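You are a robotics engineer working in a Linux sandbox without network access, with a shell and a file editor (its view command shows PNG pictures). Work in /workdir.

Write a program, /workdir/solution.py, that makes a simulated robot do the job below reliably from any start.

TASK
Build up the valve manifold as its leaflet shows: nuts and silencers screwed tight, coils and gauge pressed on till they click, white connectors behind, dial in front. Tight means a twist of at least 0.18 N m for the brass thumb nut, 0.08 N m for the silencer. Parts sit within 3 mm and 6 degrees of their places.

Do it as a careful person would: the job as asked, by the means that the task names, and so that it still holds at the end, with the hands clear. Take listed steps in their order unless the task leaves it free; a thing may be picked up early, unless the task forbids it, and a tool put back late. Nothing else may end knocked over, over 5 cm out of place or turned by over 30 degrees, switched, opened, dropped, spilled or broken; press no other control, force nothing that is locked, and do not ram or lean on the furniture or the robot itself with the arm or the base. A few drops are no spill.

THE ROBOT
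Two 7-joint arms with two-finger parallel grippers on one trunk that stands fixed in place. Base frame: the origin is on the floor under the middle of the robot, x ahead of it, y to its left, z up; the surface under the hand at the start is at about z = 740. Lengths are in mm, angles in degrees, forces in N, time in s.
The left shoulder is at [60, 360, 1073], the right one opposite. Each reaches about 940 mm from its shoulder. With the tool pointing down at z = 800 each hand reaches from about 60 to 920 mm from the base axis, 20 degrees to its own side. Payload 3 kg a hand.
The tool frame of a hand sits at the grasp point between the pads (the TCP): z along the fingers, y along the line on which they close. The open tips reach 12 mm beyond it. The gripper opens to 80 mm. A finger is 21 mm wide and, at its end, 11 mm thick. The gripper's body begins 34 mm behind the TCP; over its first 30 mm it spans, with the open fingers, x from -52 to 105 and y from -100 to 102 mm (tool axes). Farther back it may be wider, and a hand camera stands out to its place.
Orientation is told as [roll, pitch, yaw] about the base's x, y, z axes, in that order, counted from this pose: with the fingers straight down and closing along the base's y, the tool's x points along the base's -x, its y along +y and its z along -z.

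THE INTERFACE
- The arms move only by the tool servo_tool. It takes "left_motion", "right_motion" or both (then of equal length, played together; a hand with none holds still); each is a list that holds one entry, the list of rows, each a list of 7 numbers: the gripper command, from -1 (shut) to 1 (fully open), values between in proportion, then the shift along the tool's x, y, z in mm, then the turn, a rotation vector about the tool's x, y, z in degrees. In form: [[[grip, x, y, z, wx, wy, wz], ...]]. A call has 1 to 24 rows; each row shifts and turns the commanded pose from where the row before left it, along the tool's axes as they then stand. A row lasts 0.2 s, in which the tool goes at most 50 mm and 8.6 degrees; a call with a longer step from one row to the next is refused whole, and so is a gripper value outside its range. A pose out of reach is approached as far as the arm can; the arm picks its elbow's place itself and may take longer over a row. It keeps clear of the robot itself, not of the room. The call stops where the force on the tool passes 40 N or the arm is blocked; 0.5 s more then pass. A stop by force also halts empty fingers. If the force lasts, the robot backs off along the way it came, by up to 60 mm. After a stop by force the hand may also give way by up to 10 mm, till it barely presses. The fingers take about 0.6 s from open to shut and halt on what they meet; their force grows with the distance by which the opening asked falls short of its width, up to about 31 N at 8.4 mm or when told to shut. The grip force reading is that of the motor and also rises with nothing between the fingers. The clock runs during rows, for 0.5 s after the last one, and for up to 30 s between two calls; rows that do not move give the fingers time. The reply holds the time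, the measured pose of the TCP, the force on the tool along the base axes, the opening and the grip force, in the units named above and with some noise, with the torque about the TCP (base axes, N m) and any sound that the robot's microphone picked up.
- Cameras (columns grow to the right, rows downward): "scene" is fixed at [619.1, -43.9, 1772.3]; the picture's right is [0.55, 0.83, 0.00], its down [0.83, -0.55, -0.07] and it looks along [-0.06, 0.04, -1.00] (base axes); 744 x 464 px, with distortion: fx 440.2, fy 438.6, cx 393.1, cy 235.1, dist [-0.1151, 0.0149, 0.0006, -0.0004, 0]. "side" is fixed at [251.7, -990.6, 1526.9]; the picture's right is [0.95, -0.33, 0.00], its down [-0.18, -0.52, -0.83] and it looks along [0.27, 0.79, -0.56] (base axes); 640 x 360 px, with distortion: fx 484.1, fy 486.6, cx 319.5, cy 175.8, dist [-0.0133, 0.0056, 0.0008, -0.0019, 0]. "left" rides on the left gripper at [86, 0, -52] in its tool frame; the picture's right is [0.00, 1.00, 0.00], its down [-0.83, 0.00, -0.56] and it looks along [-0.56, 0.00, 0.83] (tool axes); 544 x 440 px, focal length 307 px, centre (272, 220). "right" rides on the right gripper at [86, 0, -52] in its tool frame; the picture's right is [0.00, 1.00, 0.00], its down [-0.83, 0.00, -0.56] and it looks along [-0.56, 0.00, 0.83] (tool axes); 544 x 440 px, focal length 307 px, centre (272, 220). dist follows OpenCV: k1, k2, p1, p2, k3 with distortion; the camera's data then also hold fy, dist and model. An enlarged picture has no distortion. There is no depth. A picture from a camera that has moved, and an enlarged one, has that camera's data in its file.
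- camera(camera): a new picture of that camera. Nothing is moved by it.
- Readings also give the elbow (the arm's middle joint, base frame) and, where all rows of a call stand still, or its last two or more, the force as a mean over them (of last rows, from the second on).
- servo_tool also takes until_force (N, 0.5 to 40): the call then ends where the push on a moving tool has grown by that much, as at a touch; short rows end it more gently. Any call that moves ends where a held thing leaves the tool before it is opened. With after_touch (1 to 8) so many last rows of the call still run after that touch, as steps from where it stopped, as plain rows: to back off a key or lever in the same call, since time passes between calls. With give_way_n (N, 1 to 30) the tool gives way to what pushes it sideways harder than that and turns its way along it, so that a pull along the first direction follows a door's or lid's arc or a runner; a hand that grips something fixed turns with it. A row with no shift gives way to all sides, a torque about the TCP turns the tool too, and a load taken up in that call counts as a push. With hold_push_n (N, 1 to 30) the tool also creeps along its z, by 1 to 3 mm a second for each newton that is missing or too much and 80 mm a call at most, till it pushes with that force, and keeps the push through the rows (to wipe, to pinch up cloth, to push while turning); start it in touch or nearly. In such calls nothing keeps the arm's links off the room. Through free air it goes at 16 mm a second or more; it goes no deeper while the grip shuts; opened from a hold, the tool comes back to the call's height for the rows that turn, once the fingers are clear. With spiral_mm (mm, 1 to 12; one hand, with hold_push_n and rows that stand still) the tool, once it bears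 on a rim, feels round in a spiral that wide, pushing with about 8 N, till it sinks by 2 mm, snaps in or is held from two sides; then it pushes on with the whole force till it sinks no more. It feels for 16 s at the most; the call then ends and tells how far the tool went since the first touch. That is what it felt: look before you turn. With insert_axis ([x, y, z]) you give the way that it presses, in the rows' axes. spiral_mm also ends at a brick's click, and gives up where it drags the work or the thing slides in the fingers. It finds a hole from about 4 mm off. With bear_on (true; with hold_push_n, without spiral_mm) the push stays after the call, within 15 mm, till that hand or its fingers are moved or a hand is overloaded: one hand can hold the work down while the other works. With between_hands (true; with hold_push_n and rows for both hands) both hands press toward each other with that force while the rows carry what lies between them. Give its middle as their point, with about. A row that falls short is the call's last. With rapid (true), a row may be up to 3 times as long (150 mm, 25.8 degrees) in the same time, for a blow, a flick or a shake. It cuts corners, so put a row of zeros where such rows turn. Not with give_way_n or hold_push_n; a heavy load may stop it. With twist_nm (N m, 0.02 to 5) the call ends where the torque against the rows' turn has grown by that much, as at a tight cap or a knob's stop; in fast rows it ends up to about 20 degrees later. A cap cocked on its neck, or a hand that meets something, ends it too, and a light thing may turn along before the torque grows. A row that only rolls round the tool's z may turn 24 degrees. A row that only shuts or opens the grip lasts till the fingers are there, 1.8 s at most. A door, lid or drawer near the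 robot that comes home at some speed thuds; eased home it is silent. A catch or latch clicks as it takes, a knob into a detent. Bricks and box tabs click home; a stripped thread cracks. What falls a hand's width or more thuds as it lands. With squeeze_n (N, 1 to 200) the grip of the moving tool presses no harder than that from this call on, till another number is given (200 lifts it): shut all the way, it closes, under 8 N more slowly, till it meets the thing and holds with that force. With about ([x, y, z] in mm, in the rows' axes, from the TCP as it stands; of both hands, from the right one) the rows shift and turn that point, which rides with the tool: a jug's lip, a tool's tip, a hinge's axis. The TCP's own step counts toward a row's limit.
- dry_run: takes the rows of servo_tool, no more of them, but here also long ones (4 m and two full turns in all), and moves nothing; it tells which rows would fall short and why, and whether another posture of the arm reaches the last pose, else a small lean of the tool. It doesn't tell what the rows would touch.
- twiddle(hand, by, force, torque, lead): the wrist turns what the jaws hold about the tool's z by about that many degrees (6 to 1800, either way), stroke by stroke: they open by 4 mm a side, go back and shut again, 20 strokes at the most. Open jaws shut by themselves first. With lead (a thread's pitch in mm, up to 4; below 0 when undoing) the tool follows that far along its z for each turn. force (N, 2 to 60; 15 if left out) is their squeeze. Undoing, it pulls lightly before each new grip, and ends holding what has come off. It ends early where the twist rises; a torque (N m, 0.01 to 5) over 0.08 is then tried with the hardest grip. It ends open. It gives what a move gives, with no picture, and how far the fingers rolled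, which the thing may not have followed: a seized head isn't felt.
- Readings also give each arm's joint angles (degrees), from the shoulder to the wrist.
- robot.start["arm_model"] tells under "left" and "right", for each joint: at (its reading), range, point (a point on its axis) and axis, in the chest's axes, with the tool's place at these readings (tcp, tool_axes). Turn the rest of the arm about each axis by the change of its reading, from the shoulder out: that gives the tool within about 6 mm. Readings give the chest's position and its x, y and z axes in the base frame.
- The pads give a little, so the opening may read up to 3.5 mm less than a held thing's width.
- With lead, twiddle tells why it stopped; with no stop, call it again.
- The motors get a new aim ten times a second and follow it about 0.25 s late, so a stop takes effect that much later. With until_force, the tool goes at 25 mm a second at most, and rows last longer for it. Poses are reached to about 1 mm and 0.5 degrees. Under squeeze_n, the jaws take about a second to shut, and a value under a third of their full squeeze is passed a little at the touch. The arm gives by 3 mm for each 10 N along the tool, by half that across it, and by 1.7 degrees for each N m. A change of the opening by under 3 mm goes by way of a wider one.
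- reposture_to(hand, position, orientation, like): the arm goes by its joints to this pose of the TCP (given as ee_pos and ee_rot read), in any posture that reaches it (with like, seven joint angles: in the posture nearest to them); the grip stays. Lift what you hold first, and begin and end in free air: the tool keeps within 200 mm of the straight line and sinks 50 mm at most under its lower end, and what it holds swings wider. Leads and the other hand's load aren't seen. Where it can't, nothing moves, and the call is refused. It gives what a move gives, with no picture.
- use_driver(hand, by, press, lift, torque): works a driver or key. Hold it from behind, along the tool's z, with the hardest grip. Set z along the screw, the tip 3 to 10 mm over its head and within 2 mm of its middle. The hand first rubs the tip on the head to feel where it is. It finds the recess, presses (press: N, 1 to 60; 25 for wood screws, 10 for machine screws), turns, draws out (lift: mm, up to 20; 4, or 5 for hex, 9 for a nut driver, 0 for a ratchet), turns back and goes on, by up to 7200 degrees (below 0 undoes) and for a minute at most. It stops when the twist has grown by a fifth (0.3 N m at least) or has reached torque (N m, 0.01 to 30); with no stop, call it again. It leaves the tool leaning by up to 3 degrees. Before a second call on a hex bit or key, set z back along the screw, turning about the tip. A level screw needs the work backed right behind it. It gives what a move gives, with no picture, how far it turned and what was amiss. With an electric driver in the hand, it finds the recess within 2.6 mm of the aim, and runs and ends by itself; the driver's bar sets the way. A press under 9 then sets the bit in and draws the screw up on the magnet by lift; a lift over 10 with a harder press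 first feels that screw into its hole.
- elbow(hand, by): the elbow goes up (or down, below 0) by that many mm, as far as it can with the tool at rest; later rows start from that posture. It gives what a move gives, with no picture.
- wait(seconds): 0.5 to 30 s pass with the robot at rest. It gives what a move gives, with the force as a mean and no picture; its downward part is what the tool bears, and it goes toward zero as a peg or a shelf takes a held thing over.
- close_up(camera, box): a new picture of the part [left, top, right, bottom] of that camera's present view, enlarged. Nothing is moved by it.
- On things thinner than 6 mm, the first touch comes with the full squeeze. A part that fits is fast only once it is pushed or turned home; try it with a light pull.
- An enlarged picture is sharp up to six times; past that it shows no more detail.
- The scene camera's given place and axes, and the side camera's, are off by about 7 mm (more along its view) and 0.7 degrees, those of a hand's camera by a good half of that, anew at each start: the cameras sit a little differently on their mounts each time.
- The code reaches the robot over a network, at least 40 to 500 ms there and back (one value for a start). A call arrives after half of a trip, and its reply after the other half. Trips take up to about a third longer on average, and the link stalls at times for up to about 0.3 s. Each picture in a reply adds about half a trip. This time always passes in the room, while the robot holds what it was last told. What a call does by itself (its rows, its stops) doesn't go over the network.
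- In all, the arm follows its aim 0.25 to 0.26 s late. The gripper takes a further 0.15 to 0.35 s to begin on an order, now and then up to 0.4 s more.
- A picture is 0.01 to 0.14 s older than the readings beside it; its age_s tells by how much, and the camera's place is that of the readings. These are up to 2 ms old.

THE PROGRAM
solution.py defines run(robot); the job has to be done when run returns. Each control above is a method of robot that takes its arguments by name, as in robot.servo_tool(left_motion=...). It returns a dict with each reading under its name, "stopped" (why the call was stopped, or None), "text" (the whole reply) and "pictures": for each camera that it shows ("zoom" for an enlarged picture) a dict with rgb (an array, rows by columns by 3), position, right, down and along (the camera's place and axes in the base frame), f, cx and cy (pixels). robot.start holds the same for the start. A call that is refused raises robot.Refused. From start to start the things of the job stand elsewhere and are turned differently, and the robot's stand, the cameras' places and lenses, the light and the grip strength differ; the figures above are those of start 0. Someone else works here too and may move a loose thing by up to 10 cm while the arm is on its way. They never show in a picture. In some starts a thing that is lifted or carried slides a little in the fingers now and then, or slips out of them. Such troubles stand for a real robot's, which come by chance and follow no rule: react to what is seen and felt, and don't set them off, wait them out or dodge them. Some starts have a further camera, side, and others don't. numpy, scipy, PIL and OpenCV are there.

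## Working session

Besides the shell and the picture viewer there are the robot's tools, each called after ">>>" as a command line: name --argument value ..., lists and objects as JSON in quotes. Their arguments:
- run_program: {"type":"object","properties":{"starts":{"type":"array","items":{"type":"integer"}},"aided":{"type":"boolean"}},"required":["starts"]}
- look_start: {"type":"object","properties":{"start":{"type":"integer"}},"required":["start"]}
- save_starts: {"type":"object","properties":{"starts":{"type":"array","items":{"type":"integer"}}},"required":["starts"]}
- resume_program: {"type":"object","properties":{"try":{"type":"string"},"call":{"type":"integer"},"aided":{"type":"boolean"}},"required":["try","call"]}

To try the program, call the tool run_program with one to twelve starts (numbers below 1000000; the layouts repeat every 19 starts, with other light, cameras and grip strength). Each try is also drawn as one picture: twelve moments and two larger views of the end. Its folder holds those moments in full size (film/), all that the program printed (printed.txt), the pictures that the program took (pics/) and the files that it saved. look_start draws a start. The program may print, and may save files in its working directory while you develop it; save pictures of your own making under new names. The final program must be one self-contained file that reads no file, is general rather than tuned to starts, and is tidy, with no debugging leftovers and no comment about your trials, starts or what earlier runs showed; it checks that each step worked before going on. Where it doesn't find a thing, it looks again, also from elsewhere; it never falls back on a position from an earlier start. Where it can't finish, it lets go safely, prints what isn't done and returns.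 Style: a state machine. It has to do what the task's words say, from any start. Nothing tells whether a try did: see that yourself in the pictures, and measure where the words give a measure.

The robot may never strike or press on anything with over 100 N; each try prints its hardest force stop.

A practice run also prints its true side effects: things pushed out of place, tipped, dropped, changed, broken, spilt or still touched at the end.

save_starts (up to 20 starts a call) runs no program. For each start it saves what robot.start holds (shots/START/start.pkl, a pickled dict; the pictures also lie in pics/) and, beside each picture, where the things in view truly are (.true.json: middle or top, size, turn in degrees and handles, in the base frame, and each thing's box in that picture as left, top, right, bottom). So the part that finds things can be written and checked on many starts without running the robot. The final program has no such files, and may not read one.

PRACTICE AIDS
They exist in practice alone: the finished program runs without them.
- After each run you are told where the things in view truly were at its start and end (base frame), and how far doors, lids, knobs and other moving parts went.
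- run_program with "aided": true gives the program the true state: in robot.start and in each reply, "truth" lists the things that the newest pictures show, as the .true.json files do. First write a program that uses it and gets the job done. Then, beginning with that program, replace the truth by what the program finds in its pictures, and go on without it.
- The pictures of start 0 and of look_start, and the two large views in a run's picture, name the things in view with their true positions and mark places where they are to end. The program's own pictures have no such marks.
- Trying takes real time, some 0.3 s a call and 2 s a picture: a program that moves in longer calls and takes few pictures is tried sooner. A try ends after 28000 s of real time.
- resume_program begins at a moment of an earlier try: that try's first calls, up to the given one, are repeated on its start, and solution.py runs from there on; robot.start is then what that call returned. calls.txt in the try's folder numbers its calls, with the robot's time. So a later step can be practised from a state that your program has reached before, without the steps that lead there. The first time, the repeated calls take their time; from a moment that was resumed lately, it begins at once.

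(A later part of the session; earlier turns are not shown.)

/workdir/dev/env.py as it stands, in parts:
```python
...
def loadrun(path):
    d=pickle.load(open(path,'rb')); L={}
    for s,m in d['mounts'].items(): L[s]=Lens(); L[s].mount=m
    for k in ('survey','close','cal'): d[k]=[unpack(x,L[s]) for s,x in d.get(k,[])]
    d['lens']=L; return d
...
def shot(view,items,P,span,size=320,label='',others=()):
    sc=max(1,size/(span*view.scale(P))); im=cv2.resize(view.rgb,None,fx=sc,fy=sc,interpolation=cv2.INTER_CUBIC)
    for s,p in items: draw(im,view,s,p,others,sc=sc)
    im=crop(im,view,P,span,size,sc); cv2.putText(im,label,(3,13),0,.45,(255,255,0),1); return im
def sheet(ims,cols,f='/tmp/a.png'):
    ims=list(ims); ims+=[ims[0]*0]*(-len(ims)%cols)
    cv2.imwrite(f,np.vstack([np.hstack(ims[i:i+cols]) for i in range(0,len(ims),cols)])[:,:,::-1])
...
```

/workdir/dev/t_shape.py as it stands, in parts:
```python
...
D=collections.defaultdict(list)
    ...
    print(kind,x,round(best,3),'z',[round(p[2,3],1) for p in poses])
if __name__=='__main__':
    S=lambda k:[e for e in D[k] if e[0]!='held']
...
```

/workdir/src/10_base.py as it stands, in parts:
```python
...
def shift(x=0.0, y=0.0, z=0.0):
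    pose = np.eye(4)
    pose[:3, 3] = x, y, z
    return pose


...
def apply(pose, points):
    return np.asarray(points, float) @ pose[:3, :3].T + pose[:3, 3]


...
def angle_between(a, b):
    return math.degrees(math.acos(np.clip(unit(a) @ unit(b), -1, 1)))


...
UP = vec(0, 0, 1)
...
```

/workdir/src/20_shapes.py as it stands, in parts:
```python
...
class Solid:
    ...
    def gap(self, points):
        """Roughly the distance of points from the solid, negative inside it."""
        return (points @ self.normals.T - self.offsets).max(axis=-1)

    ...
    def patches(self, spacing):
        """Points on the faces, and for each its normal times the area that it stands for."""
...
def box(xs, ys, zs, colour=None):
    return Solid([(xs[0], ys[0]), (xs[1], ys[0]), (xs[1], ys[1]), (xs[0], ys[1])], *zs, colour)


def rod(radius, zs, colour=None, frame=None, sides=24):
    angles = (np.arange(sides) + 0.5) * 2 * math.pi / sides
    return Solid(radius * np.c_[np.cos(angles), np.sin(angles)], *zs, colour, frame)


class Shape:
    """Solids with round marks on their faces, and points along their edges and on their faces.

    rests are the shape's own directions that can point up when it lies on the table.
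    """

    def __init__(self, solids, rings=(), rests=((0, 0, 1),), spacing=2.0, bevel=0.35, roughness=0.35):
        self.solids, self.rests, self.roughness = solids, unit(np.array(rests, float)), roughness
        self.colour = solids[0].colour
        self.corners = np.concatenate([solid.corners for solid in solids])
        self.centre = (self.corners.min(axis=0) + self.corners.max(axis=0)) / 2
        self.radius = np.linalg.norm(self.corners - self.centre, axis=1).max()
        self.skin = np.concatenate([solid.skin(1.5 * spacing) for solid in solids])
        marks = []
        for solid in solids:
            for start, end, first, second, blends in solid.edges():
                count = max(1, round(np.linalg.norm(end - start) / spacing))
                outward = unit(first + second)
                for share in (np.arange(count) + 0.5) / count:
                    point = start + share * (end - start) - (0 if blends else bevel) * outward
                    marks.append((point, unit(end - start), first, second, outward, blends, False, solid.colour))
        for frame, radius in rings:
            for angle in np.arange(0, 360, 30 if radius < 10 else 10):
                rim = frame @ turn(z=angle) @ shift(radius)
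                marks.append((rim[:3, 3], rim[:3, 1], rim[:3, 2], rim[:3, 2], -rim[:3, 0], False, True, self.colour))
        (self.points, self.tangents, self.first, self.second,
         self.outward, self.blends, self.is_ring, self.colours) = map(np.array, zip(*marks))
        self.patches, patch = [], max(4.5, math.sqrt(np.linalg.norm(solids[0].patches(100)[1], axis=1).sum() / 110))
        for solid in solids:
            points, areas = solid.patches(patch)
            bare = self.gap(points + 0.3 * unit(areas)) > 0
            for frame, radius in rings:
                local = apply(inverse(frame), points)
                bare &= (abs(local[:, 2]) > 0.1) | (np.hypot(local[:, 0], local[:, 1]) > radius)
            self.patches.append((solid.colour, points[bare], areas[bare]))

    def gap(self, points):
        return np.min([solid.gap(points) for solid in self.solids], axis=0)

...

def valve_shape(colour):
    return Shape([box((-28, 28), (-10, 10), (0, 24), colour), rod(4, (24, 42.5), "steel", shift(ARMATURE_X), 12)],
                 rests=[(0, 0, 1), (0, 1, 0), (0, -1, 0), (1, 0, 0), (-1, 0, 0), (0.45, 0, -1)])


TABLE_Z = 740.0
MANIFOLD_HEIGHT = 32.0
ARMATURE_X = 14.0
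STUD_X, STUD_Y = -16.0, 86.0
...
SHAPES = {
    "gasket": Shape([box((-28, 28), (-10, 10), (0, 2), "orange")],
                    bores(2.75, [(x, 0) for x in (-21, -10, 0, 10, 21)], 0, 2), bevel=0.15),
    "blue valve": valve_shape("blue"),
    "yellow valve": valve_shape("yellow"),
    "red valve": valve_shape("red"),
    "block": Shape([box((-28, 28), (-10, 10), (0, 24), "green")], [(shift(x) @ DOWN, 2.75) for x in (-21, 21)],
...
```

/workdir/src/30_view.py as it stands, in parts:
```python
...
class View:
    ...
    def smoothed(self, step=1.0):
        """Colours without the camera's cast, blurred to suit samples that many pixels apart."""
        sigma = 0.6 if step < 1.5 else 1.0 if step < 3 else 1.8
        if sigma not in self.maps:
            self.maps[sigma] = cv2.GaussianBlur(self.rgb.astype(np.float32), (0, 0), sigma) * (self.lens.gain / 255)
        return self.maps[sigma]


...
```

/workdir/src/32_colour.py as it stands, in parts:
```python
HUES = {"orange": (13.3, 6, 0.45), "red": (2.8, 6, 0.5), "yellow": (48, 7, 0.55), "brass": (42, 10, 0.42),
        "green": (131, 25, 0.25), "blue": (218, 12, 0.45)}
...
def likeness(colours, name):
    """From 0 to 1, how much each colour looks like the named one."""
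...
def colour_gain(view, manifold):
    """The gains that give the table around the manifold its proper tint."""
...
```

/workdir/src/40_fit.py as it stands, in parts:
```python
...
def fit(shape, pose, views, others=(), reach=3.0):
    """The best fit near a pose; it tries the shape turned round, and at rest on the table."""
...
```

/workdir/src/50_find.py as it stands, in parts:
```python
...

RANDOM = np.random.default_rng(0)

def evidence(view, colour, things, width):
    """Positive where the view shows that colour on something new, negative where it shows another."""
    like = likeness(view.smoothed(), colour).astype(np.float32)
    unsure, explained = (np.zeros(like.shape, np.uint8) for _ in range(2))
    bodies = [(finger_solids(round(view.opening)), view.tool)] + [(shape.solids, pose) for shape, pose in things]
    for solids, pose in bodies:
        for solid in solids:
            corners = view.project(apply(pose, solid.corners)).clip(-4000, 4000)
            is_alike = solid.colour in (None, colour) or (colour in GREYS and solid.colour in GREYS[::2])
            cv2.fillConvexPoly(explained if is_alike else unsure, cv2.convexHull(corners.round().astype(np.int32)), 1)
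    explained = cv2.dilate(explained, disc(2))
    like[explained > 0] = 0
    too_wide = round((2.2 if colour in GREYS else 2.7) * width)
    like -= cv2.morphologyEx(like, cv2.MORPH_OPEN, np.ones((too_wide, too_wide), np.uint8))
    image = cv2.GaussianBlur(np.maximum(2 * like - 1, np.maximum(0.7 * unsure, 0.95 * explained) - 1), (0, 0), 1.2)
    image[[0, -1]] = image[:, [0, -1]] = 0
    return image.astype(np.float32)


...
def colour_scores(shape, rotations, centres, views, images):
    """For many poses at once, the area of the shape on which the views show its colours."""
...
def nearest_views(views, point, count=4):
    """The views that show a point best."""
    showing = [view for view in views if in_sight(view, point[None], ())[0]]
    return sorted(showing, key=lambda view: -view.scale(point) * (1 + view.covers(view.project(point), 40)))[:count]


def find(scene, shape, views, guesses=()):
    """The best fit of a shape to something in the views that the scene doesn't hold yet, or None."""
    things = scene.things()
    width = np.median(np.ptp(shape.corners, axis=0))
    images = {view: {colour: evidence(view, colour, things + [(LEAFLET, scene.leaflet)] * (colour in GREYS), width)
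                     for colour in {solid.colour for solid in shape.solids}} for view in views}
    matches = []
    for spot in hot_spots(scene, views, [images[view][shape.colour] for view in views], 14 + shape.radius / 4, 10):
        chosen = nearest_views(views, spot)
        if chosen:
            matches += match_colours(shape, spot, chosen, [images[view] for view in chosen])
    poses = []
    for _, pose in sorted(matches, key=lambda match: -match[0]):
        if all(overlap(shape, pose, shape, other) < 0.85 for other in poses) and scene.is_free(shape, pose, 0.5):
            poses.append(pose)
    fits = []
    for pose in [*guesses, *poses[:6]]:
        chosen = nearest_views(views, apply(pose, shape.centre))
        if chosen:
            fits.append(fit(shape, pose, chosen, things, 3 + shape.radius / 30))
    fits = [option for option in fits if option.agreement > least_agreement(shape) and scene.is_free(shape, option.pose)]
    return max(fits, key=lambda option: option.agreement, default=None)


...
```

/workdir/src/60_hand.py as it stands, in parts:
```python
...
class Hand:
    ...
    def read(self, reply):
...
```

View /tmp/a.png

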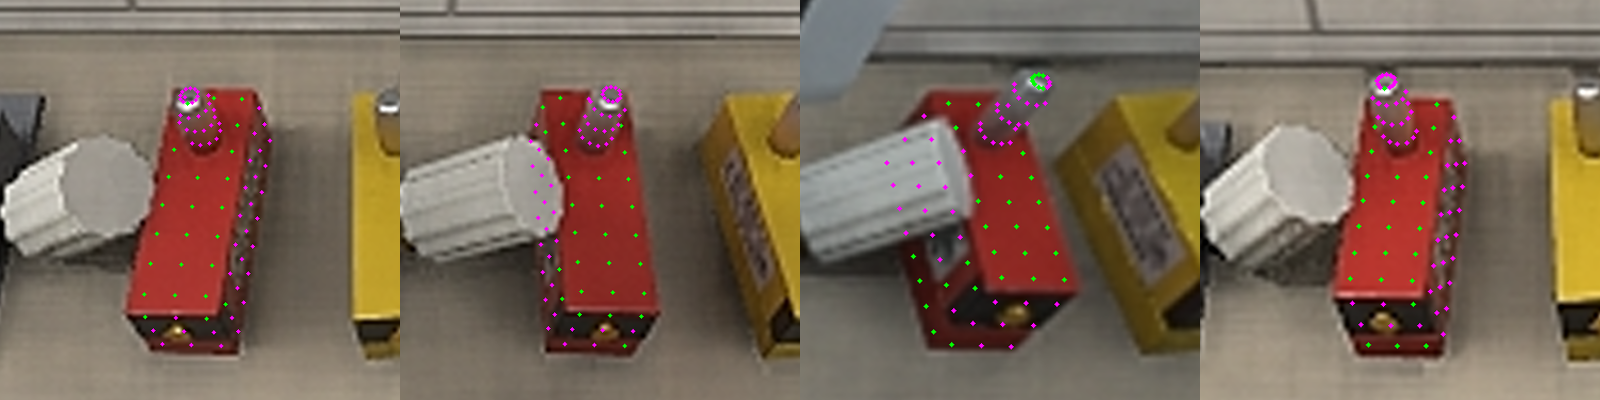

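```bash
cd /workdir; python - <<'E'
p='/workdir/src/20_shapes.py'; s=open(p).read()
s=s.replace('''    rests are the shape's own directions that can point up when it lies on the table.
''','''    rests are the shape's own directions that can point up when it lies on the table;
    blanks are solids within which its faces have no certain colour.
''').replace("rests=((0, 0, 1),), spacing=2.0,","rests=((0, 0, 1),), blanks=(), spacing=2.0,")
s=s.replace('''            self.patches.append((solid.colour, points[bare], areas[bare]))
''','''            for blank in blanks:
                bare &= blank.gap(points) > 0
            if bare.any():
                self.patches.append((solid.colour, points[bare], areas[bare]))
''')
a=s.index('def valve_shape'); b=s.index('TABLE_Z = 740')
s=s[:a]+'''def valve_shape(colour):
    return Shape([box((-28, 28), (-10, 10), (0, 24), colour), rod(4, (24, 42.5), "steel", shift(ARMATURE_X), 12),
                  box((-28.35, -23), (-10.35, 10.35), (7, 22), "black")],
                 rests=[(0, 0, 1), (0, 1, 0), (0, -1, 0), (1, 0, 0), (-1, 0, 0), (0.45, 0, -1)],
                 blanks=[box((-20, 22), (-11, 11), (6, 21)), rod(8, (23, 43), frame=shift(ARMATURE_X))])


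'''+s[b:]
open(p,'w').write(s)
p='/workdir/src/50_find.py'; s=open(p).read()
s=s.replace("np.maximum(2 * like - 1, np.maximum(0.7 * unsure, 0.95 * explained) - 1)","np.maximum(1.7 * like, np.maximum(0.45 * unsure, 0.65 * explained)) - 0.7")
s=s.replace("for colour in {solid.colour for solid in shape.solids}}","for colour, _, _ in shape.patches}")
open(p,'w').write(s)
E
cat > /tmp/t.py <<'E'
sys_argv=1
import sys; sys.argv=['a','x']
src=open('/workdir/dev/t_shape.py').read(); exec(src[:src.index("if __name__")])
S=lambda k:[e for e in D[k] if e[0]!='held']
ims=[]
for k in ('yellow valve','red valve','blue valve'):
    for w,V,p in S(k)[:4]:
        f=fit(SHAPES[k],p,V); print(k,w,f.pose[:3,3],round(f.agreement,2))
        if w=='placed': ims+=[shot(v,[(SHAPES[k],f.pose)],apply(f.pose,SHAPES[k].centre),80,450)[::-1,::-1] for v in V]
sheet(ims[:4],4)
E
python /tmp/t.py
```

```text
yellow valve pick [ 796.78 -226.82  740.01] 0.48
yellow valve placed [610.2   20.25 772.37] 0.52
yellow valve pick [ 796.72 -226.84  740.01] 0.49
yellow valve placed [609.42  20.09 772.7 ] 0.51
red valve pick [ 765.04 -159.57  739.99] 0.41
red valve placed [610.14 -52.27 775.04] 0.5
blue valve pick [ 799.38 -282.56  740.01] 0.45
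blue valve placed [609.45  56.44 773.91] 0.53
blue valve pick [ 799.66 -282.14  739.98] 0.49
```

View /tmp/a.png

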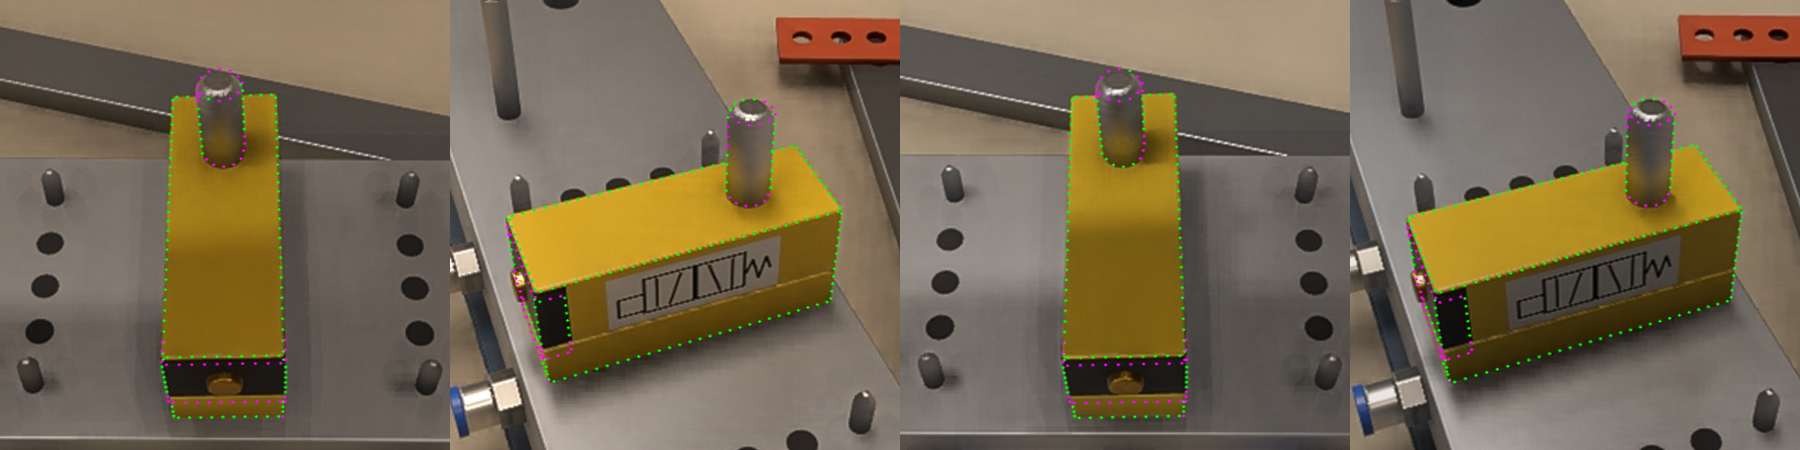

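```bash
cd /workdir; sed -i 's/(-10.35, 10.35), (7, 22), "black"/(-10.35, 10.35), (8.2, 23.7), "black"/; s/box((-20, 22), (-11, 11), (6, 21))/box((-18, 18), (-11, 11), (8, 23))/; s/rod(4, (24, 42.5), "steel"/rod(4, (24, 42), "steel"/' src/20_shapes.py; sed -i 's/"brass": (42, 10, 0.42)/"brass": (40.5, 6.5, 0.42)/' src/32_colour.py
python - <<'E'
p='/workdir/src/50_find.py'; s=open(p).read()
s=s.replace('''    return max(fits, key=lambda option: option.agreement, default=None)''','''    if DEBUG:
        for o in fits: print('       ',apply(o.pose,shape.centre).round(),round(angle_between(o.pose[:3,2],UP)),round(o.agreement,2),round(float(colour_scores(shape,o.pose[None,:3,:3],apply(o.pose,shape.centre)[None],(c:=nearest_views(views,apply(o.pose,shape.centre))),[images[v] for v in c])[0])) ,len(c))
    return max(fits, key=lambda option: option.agreement, default=None)''')
s=s.replace('RANDOM = ','DEBUG = 1\nRANDOM = ')
open(p,'w').write(s)
E
(python dev/t_find.py 1 > /tmp/o1 2>&1 & python dev/t_find.py 5 > /tmp/o2 2>&1; wait); cat /tmp/o1 /tmp/o2 | uniq | sed 's/  */ /g' | awk '/^ \[/{printf "%s;",$0; next} {print "\n  =>" $0}' | cut -c1-260
```

```text
  =>1 leaflet 220.0 2.5
 [ 638. -494. 750.] 98 0.33 1153 1; [ 632. -475. 755.] 156 0.28 1128 1;
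  => blue v [-147.6 -232.4 -10.7] yaw 43 tilt 98 0 0.33 2.8 s <<<
 [803. 317. 755.] 83 0.36 737 3; [805. 322. 751.] 83 0.33 774 4;
  => yellow [ 27.9 526.9 -6.3] yaw -90 tilt 83 0 0.36 4.4 s <<<
 [591. 344. 761.] 139 0.28 870 1;
  => red va [-184. 509.4 -0.3] yaw -159 tilt 139 0 0.28 3.2 s <<<
 [539. -85. 754.] 86 0.36 966 3; [539. -85. 754.] 87 0.35 964 3; [541. -85. 752.] 0 0.52 1086 3; [539. -85. 754.] 86 0.35 968 3;
  => block [-0.4 0.3 0. ] yaw 179 tilt 0 0 0.52 3.4 s 
 [687. 160. 741.] 0 0.74 829 4; [536. 88. 741.] 0 0.67 842 3; [687. 160. 741.] 0 0.74 829 4; [702. -68. 749.] 1 0.64 813 4; [702. -68. 749.] 1 0.64 814 4; [702. -68. 749.] 1 0.64 813 4;
  => gasket [ 0. 0.3 -0. ] yaw -180 tilt 0 0 0.74 5.9 s 
 [536. 88. 741.] 0 0.67 842 3; [536. 88. 741.] 0 0.67 843 3; [702. -68. 749.] 1 0.64 814 4; [702. -68. 749.] 1 0.64 813 4;
  => gasket [-0.1 0.3 0. ] yaw -180 tilt 0 0 0.67 5.2 s 
 [702. -68. 749.] 1 0.64 814 4; [702. -68. 749.] 1 0.64 813 4; [702. -68. 749.] 0 0.64 813 4;
  => gasket [-0.5 0.2 -0.2] yaw 0 tilt 1 0 0.64 4.9 s 
 [714. 249. 741.] 0 0.71 606 4; [704. 247. 741.] 0 0.5 459 4; [704. 247. 741.] 0 0.49 459 4; [714. 249. 741.] 0 0.71 606 4;
  => gasket [-0.7 0.4 -0. ] yaw 180 tilt 0 0 0.71 5.1 s 
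 [ 604. -264. 747.] 0 0.73 410 2; [568. 198. 749.] 17 0.5 184 2;
  => nut [-1.4 -0.1 0.5] yaw -34 tilt 0 0 0.73 3.3 s 
 [568. 198. 749.] 17 0.5 183 2; [682. 430. 742.] 32 0.28 217 2;
  => nut [-1.6 -1.5 2. ] yaw 136 tilt 17 0 0.5 2.8 s 
 [780. 50. 750.] 0 0.27 18098 4; [780. 60. 750.] 0 0.42 18355 4; [ 736. -351. 754.] 14 0.22 16932 3; [ 719. -333. 778.] 53 0.21 16325 3; [ 770. -349. 759.] 23 0.22 15435 4;
  => rack [169.91 -46.79 -12.22] [ 0.08 -0.04 -0.05] 0.42 15.2
 [ 702. -146. 752.] 0 0.56 649 4; [ 653. -265. 751.] 90 0.54 472 4; [ 673. -200. 751.] 90 0.51 628 4; [ 702. -146. 752.] 0 0.56 648 4; [ 698. -146. 750.] 74 0.46 464 4; [ 673. -199. 752.] 0 0.59 561 4;
  => coil [-1.1 0.1 -0. ] yaw -1 tilt 0 0 0.59 5.4 s 
 [ 702. -144. 751.] 90 0.41 665 4; [ 650. -266. 751.] 90 0.52 419 4; [ 699. -143. 750.] 14 0.4 297 4; [ 496. -296. 759.] 53 0.35 207 2;
  => coil [-5.9 -5.8 -1. ] yaw -90 tilt 90 0 0.52 4.5 s <<<
 [ 702. -144. 751.] 90 0.41 663 4; [ 695. -141. 756.] 96 0.45 331 4; [ 489. -296. 761.] 97 0.29 118 2; [ 701. -145. 752.] 0 0.5 572 4; [ 693. -144. 752.] 10 0.44 254 4; [ 491. -288. 763.] 17 0.34 153 2;
  => coil [-1.6 1.2 -0. ] yaw 14 tilt 0 0 0.5 5.7 s 
 [780. 15. 780.] 1 0.51 13 4; [ 479. -283. 756.] 94 0.29 330 2; [ 485. -299. 757.] 91 0.3 301 2; [ 484. -300. 752.] 92 0.28 355 2;
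  => gauge [-0.3 5.3 -5.3] yaw 0 tilt 1 None 0.51 5.2 s <<<
 [779. -44. 773.] 1 0.46 9 4; [ 858. -524. 756.] 50 0.29 303 2; [ 853. -521. 764.] 52 0.24 312 2; [ 844. -511. 773.] 52 0.23 314 2; [ 852. -519. 771.] 62 0.22 300 2; [ 842. -508. 775.] 52 0.26 313 2;
  => silenc [-0.5 0.5 -0.3] yaw 1 tilt 1 0 0.46 5.8 s 
 [ 862. -549. 761.] 55 0.28 308 2; [ 854. -524. 760.] 52 0.27 308 2; [ 849. -517. 767.] 52 0.22 313 2;
  => silenc [ 86.4 -414.9 3.2] yaw -134 tilt 55 44 0.28 6.6 s <<<
 [699. 18. 744.] 0 0.56 2422 4; [699. 18. 744.] 0 0.56 2421 4; [700. 48. 744.] 0 0.41 2108 4; [698. 4. 744.] 0 0.45 2139 4;
  => bar [-0.3 0.6 0. ] yaw 0 tilt 0 0 0.56 8.7 s 

  =>5 leaflet 236.0 2.4
 [ 639. -597. 750.] 90 0.32 1139 1; [ 633. -589. 762.] 91 0.31 1132 1;
  => blue v [-162.8 -221.9 -10.6] yaw 25 tilt 90 0 0.32 2.9 s <<<

  => MISSING yellow valve
 [601. 249. 771.] 96 0.29 680 1;
  => red va [-177.6 530.2 10.2] yaw 164 tilt 96 0 0.29 3.0 s <<<
 [ 683. -118. 752.] 0 0.47 938 4; [ 683. -118. 752.] 0 0.46 939 4; [ 683. -119. 753.] 93 0.31 930 4; [ 683. -118. 752.] 0 0.46 939 4;
  => block [-0.3 -0.4 -0. ] yaw 0 tilt 0 0 0.47 5.9 s 
 [718. 91. 745.] 9 0.59 797 4; [702. 48. 749.] 15 0.59 733 4; [629. 180. 741.] 0 0.69 697 3; [714. 83. 745.] 7 0.36 681 4;
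  => gasket [-1.2 0.3 0. ] yaw 0 tilt 0 0 0.69 5.1 s 
 [718. 91. 745.] 9 0.59 797 4; [718. 91. 745.] 9 0.59 798 4; [702. 48. 749.] 15 0.59 733 4; [714. 83. 744.] 6 0.36 685 4; [714. 82. 745.] 8 0.42 649 4;
  => gasket [-0.3 0.3 0.2] yaw -1 tilt 15 16 0.59 5.1 s 
 [718. 91. 745.] 9 0.59 797 4; [718. 91. 745.] 9 0.59 798 4; [718. 91. 745.] 9 0.59 797 4; [714. 82. 743.] 27 0.33 644 4;
  => gasket [-0.8 0.3 0.1] yaw 1 tilt 9 10 0.59 4.2 s 
 [817. 33. 743.] 11 0.48 560 4;
  => gasket [-0.8 -0. -1. ] yaw -1 tilt 11 13 0.48 4.3 s 
 [ 651. -319. 748.] 0 0.67 413 4; [626. 116. 748.] 0 0.67 391 3; [626. 116. 748.] 0 0.66 391 3;
  => nut [-0.8 0.4 0.5] yaw 144 tilt 0 0 0.67 3.6 s 
 [ 651. -319. 748.] 0 0.67 413 4; [681. 331. 743.] 19 0.28 166 2;
  => nut [-0. -0.8 -0.5] yaw -92 tilt 0 3 0.67 3.0 s 
 [780. -40. 750.] 0 0.36 18684 4; [780. -44. 750.] 0 0.24 18330 4; [ 772. -450. 759.] 20 0.21 15031 4; [ 792. -452. 756.] 14 0.23 15104 4; [ 820. -454. 750.] 0 0.22 14460 4; [ 814. -453. 754.] 10 0.22 14897 4;
  => rack [170.02 -46.17 -12.6 ] [ 0.08 -0.02 -0.05] 0.36 13.2
 [ 686. -249. 751.] 90 0.44 757 4; [ 493. -391. 755.] 77 0.5 340 2; [ 494. -394. 761.] 82 0.45 676 1; [ 493. -390. 760.] 62 0.3 176 2; [ 498. -395. 765.] 48 0.33 470 1;
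  => coil [-107. -65.1 3.2] yaw 151 tilt 77 0 0.5 3.7 s <<<
 [ 686. -249. 751.] 90 0.44 757 4; [ 683. -246. 759.] 52 0.33 575 4; [ 721. -292. 749.] 91 0.42 395 4; [ 683. -253. 752.] 0 0.47 457 4; [ 718. -289. 755.] 108 0.42 349 4;
  => coil [-2.8 -4.4 -0. ] yaw -84 tilt 0 0 0.47 5.3 s <<<
 [ 596. -329. 751.] 81 0.49 472 2; [ 716. -296. 752.] 92 0.56 605 4; [ 714. -294. 753.] 90 0.54 605 4; [ 602. -323. 755.] 29 0.39 528 2; [ 723. -291. 755.] 70 0.39 366 4;
  => coil [ 2.1 -1.5 0.1] yaw 0 tilt 92 0 0.56 4.5 s 
 [780. -85. 779.] 2 0.45 0 4;
  => gauge [ 0.1 4.5 -5.9] yaw 1 tilt 2 None 0.45 5.2 s <<<
 [ 780. -145. 773.] 0 0.44 62 4; [867. 308. 759.] 52 0.32 262 2; [866. 311. 760.] 55 0.38 269 2; [862. 300. 764.] 45 0.35 297 3; [866. 299. 764.] 50 0.29 307 3; [912. 287. 753.] 49 0.22 291 3;
  => silenc [ 0.1 -0.2 -0.1] yaw 0 tilt 0 0 0.44 5.0 s 
 [866. 307. 760.] 53 0.31 250 3; [861. 300. 763.] 54 0.22 302 3; [862. 297. 766.] 56 0.24 302 3; [860. 299. 766.] 50 0.28 302 3; [862. 297. 767.] 51 0.25 307 3;
  => silenc [ 86. 452.3 -12.8] yaw 47 tilt 53 0 0.31 6.8 s <<<
 [688. 85. 744.] 0 0.55 2503 4; [688. 85. 744.] 0 0.54 2503 4; [689. 85. 743.] 124 0.39 2615 4; [838. 22. 771.] 7 0.32 2103 4; [681. 83. 762.] 90 0.31 1625 4;
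  => bar [-1. 0.5 -0. ] yaw 180 tilt 0 0 0.55 8.5 s 
```

```bash
cd /workdir; cat > /tmp/t.py <<'E'
exec(open('/workdir/dev/env.py').read())
ims=[]
for st,idx in ((1,(1,2)),(5,(1,2))):
  d=loadrun(f'/workdir/runs/008_start{st}/data.pkl'); F=d['frame']; V=d['survey']
  for L in d['lens'].values(): L.gain=colour_gain([v for v in V if v.lens is L][0],F)
  for i in idx:
    v=V[i]; c=v.smoothed()
    ims+=[v.rgb[::-1,::-1],(np.dstack([likeness(c,n) for n in ('white','black','steel')])[::-1,::-1]*255).astype('u1')]
sheet(ims,4)
E
python /tmp/t.py
```

```text
(no output)
```

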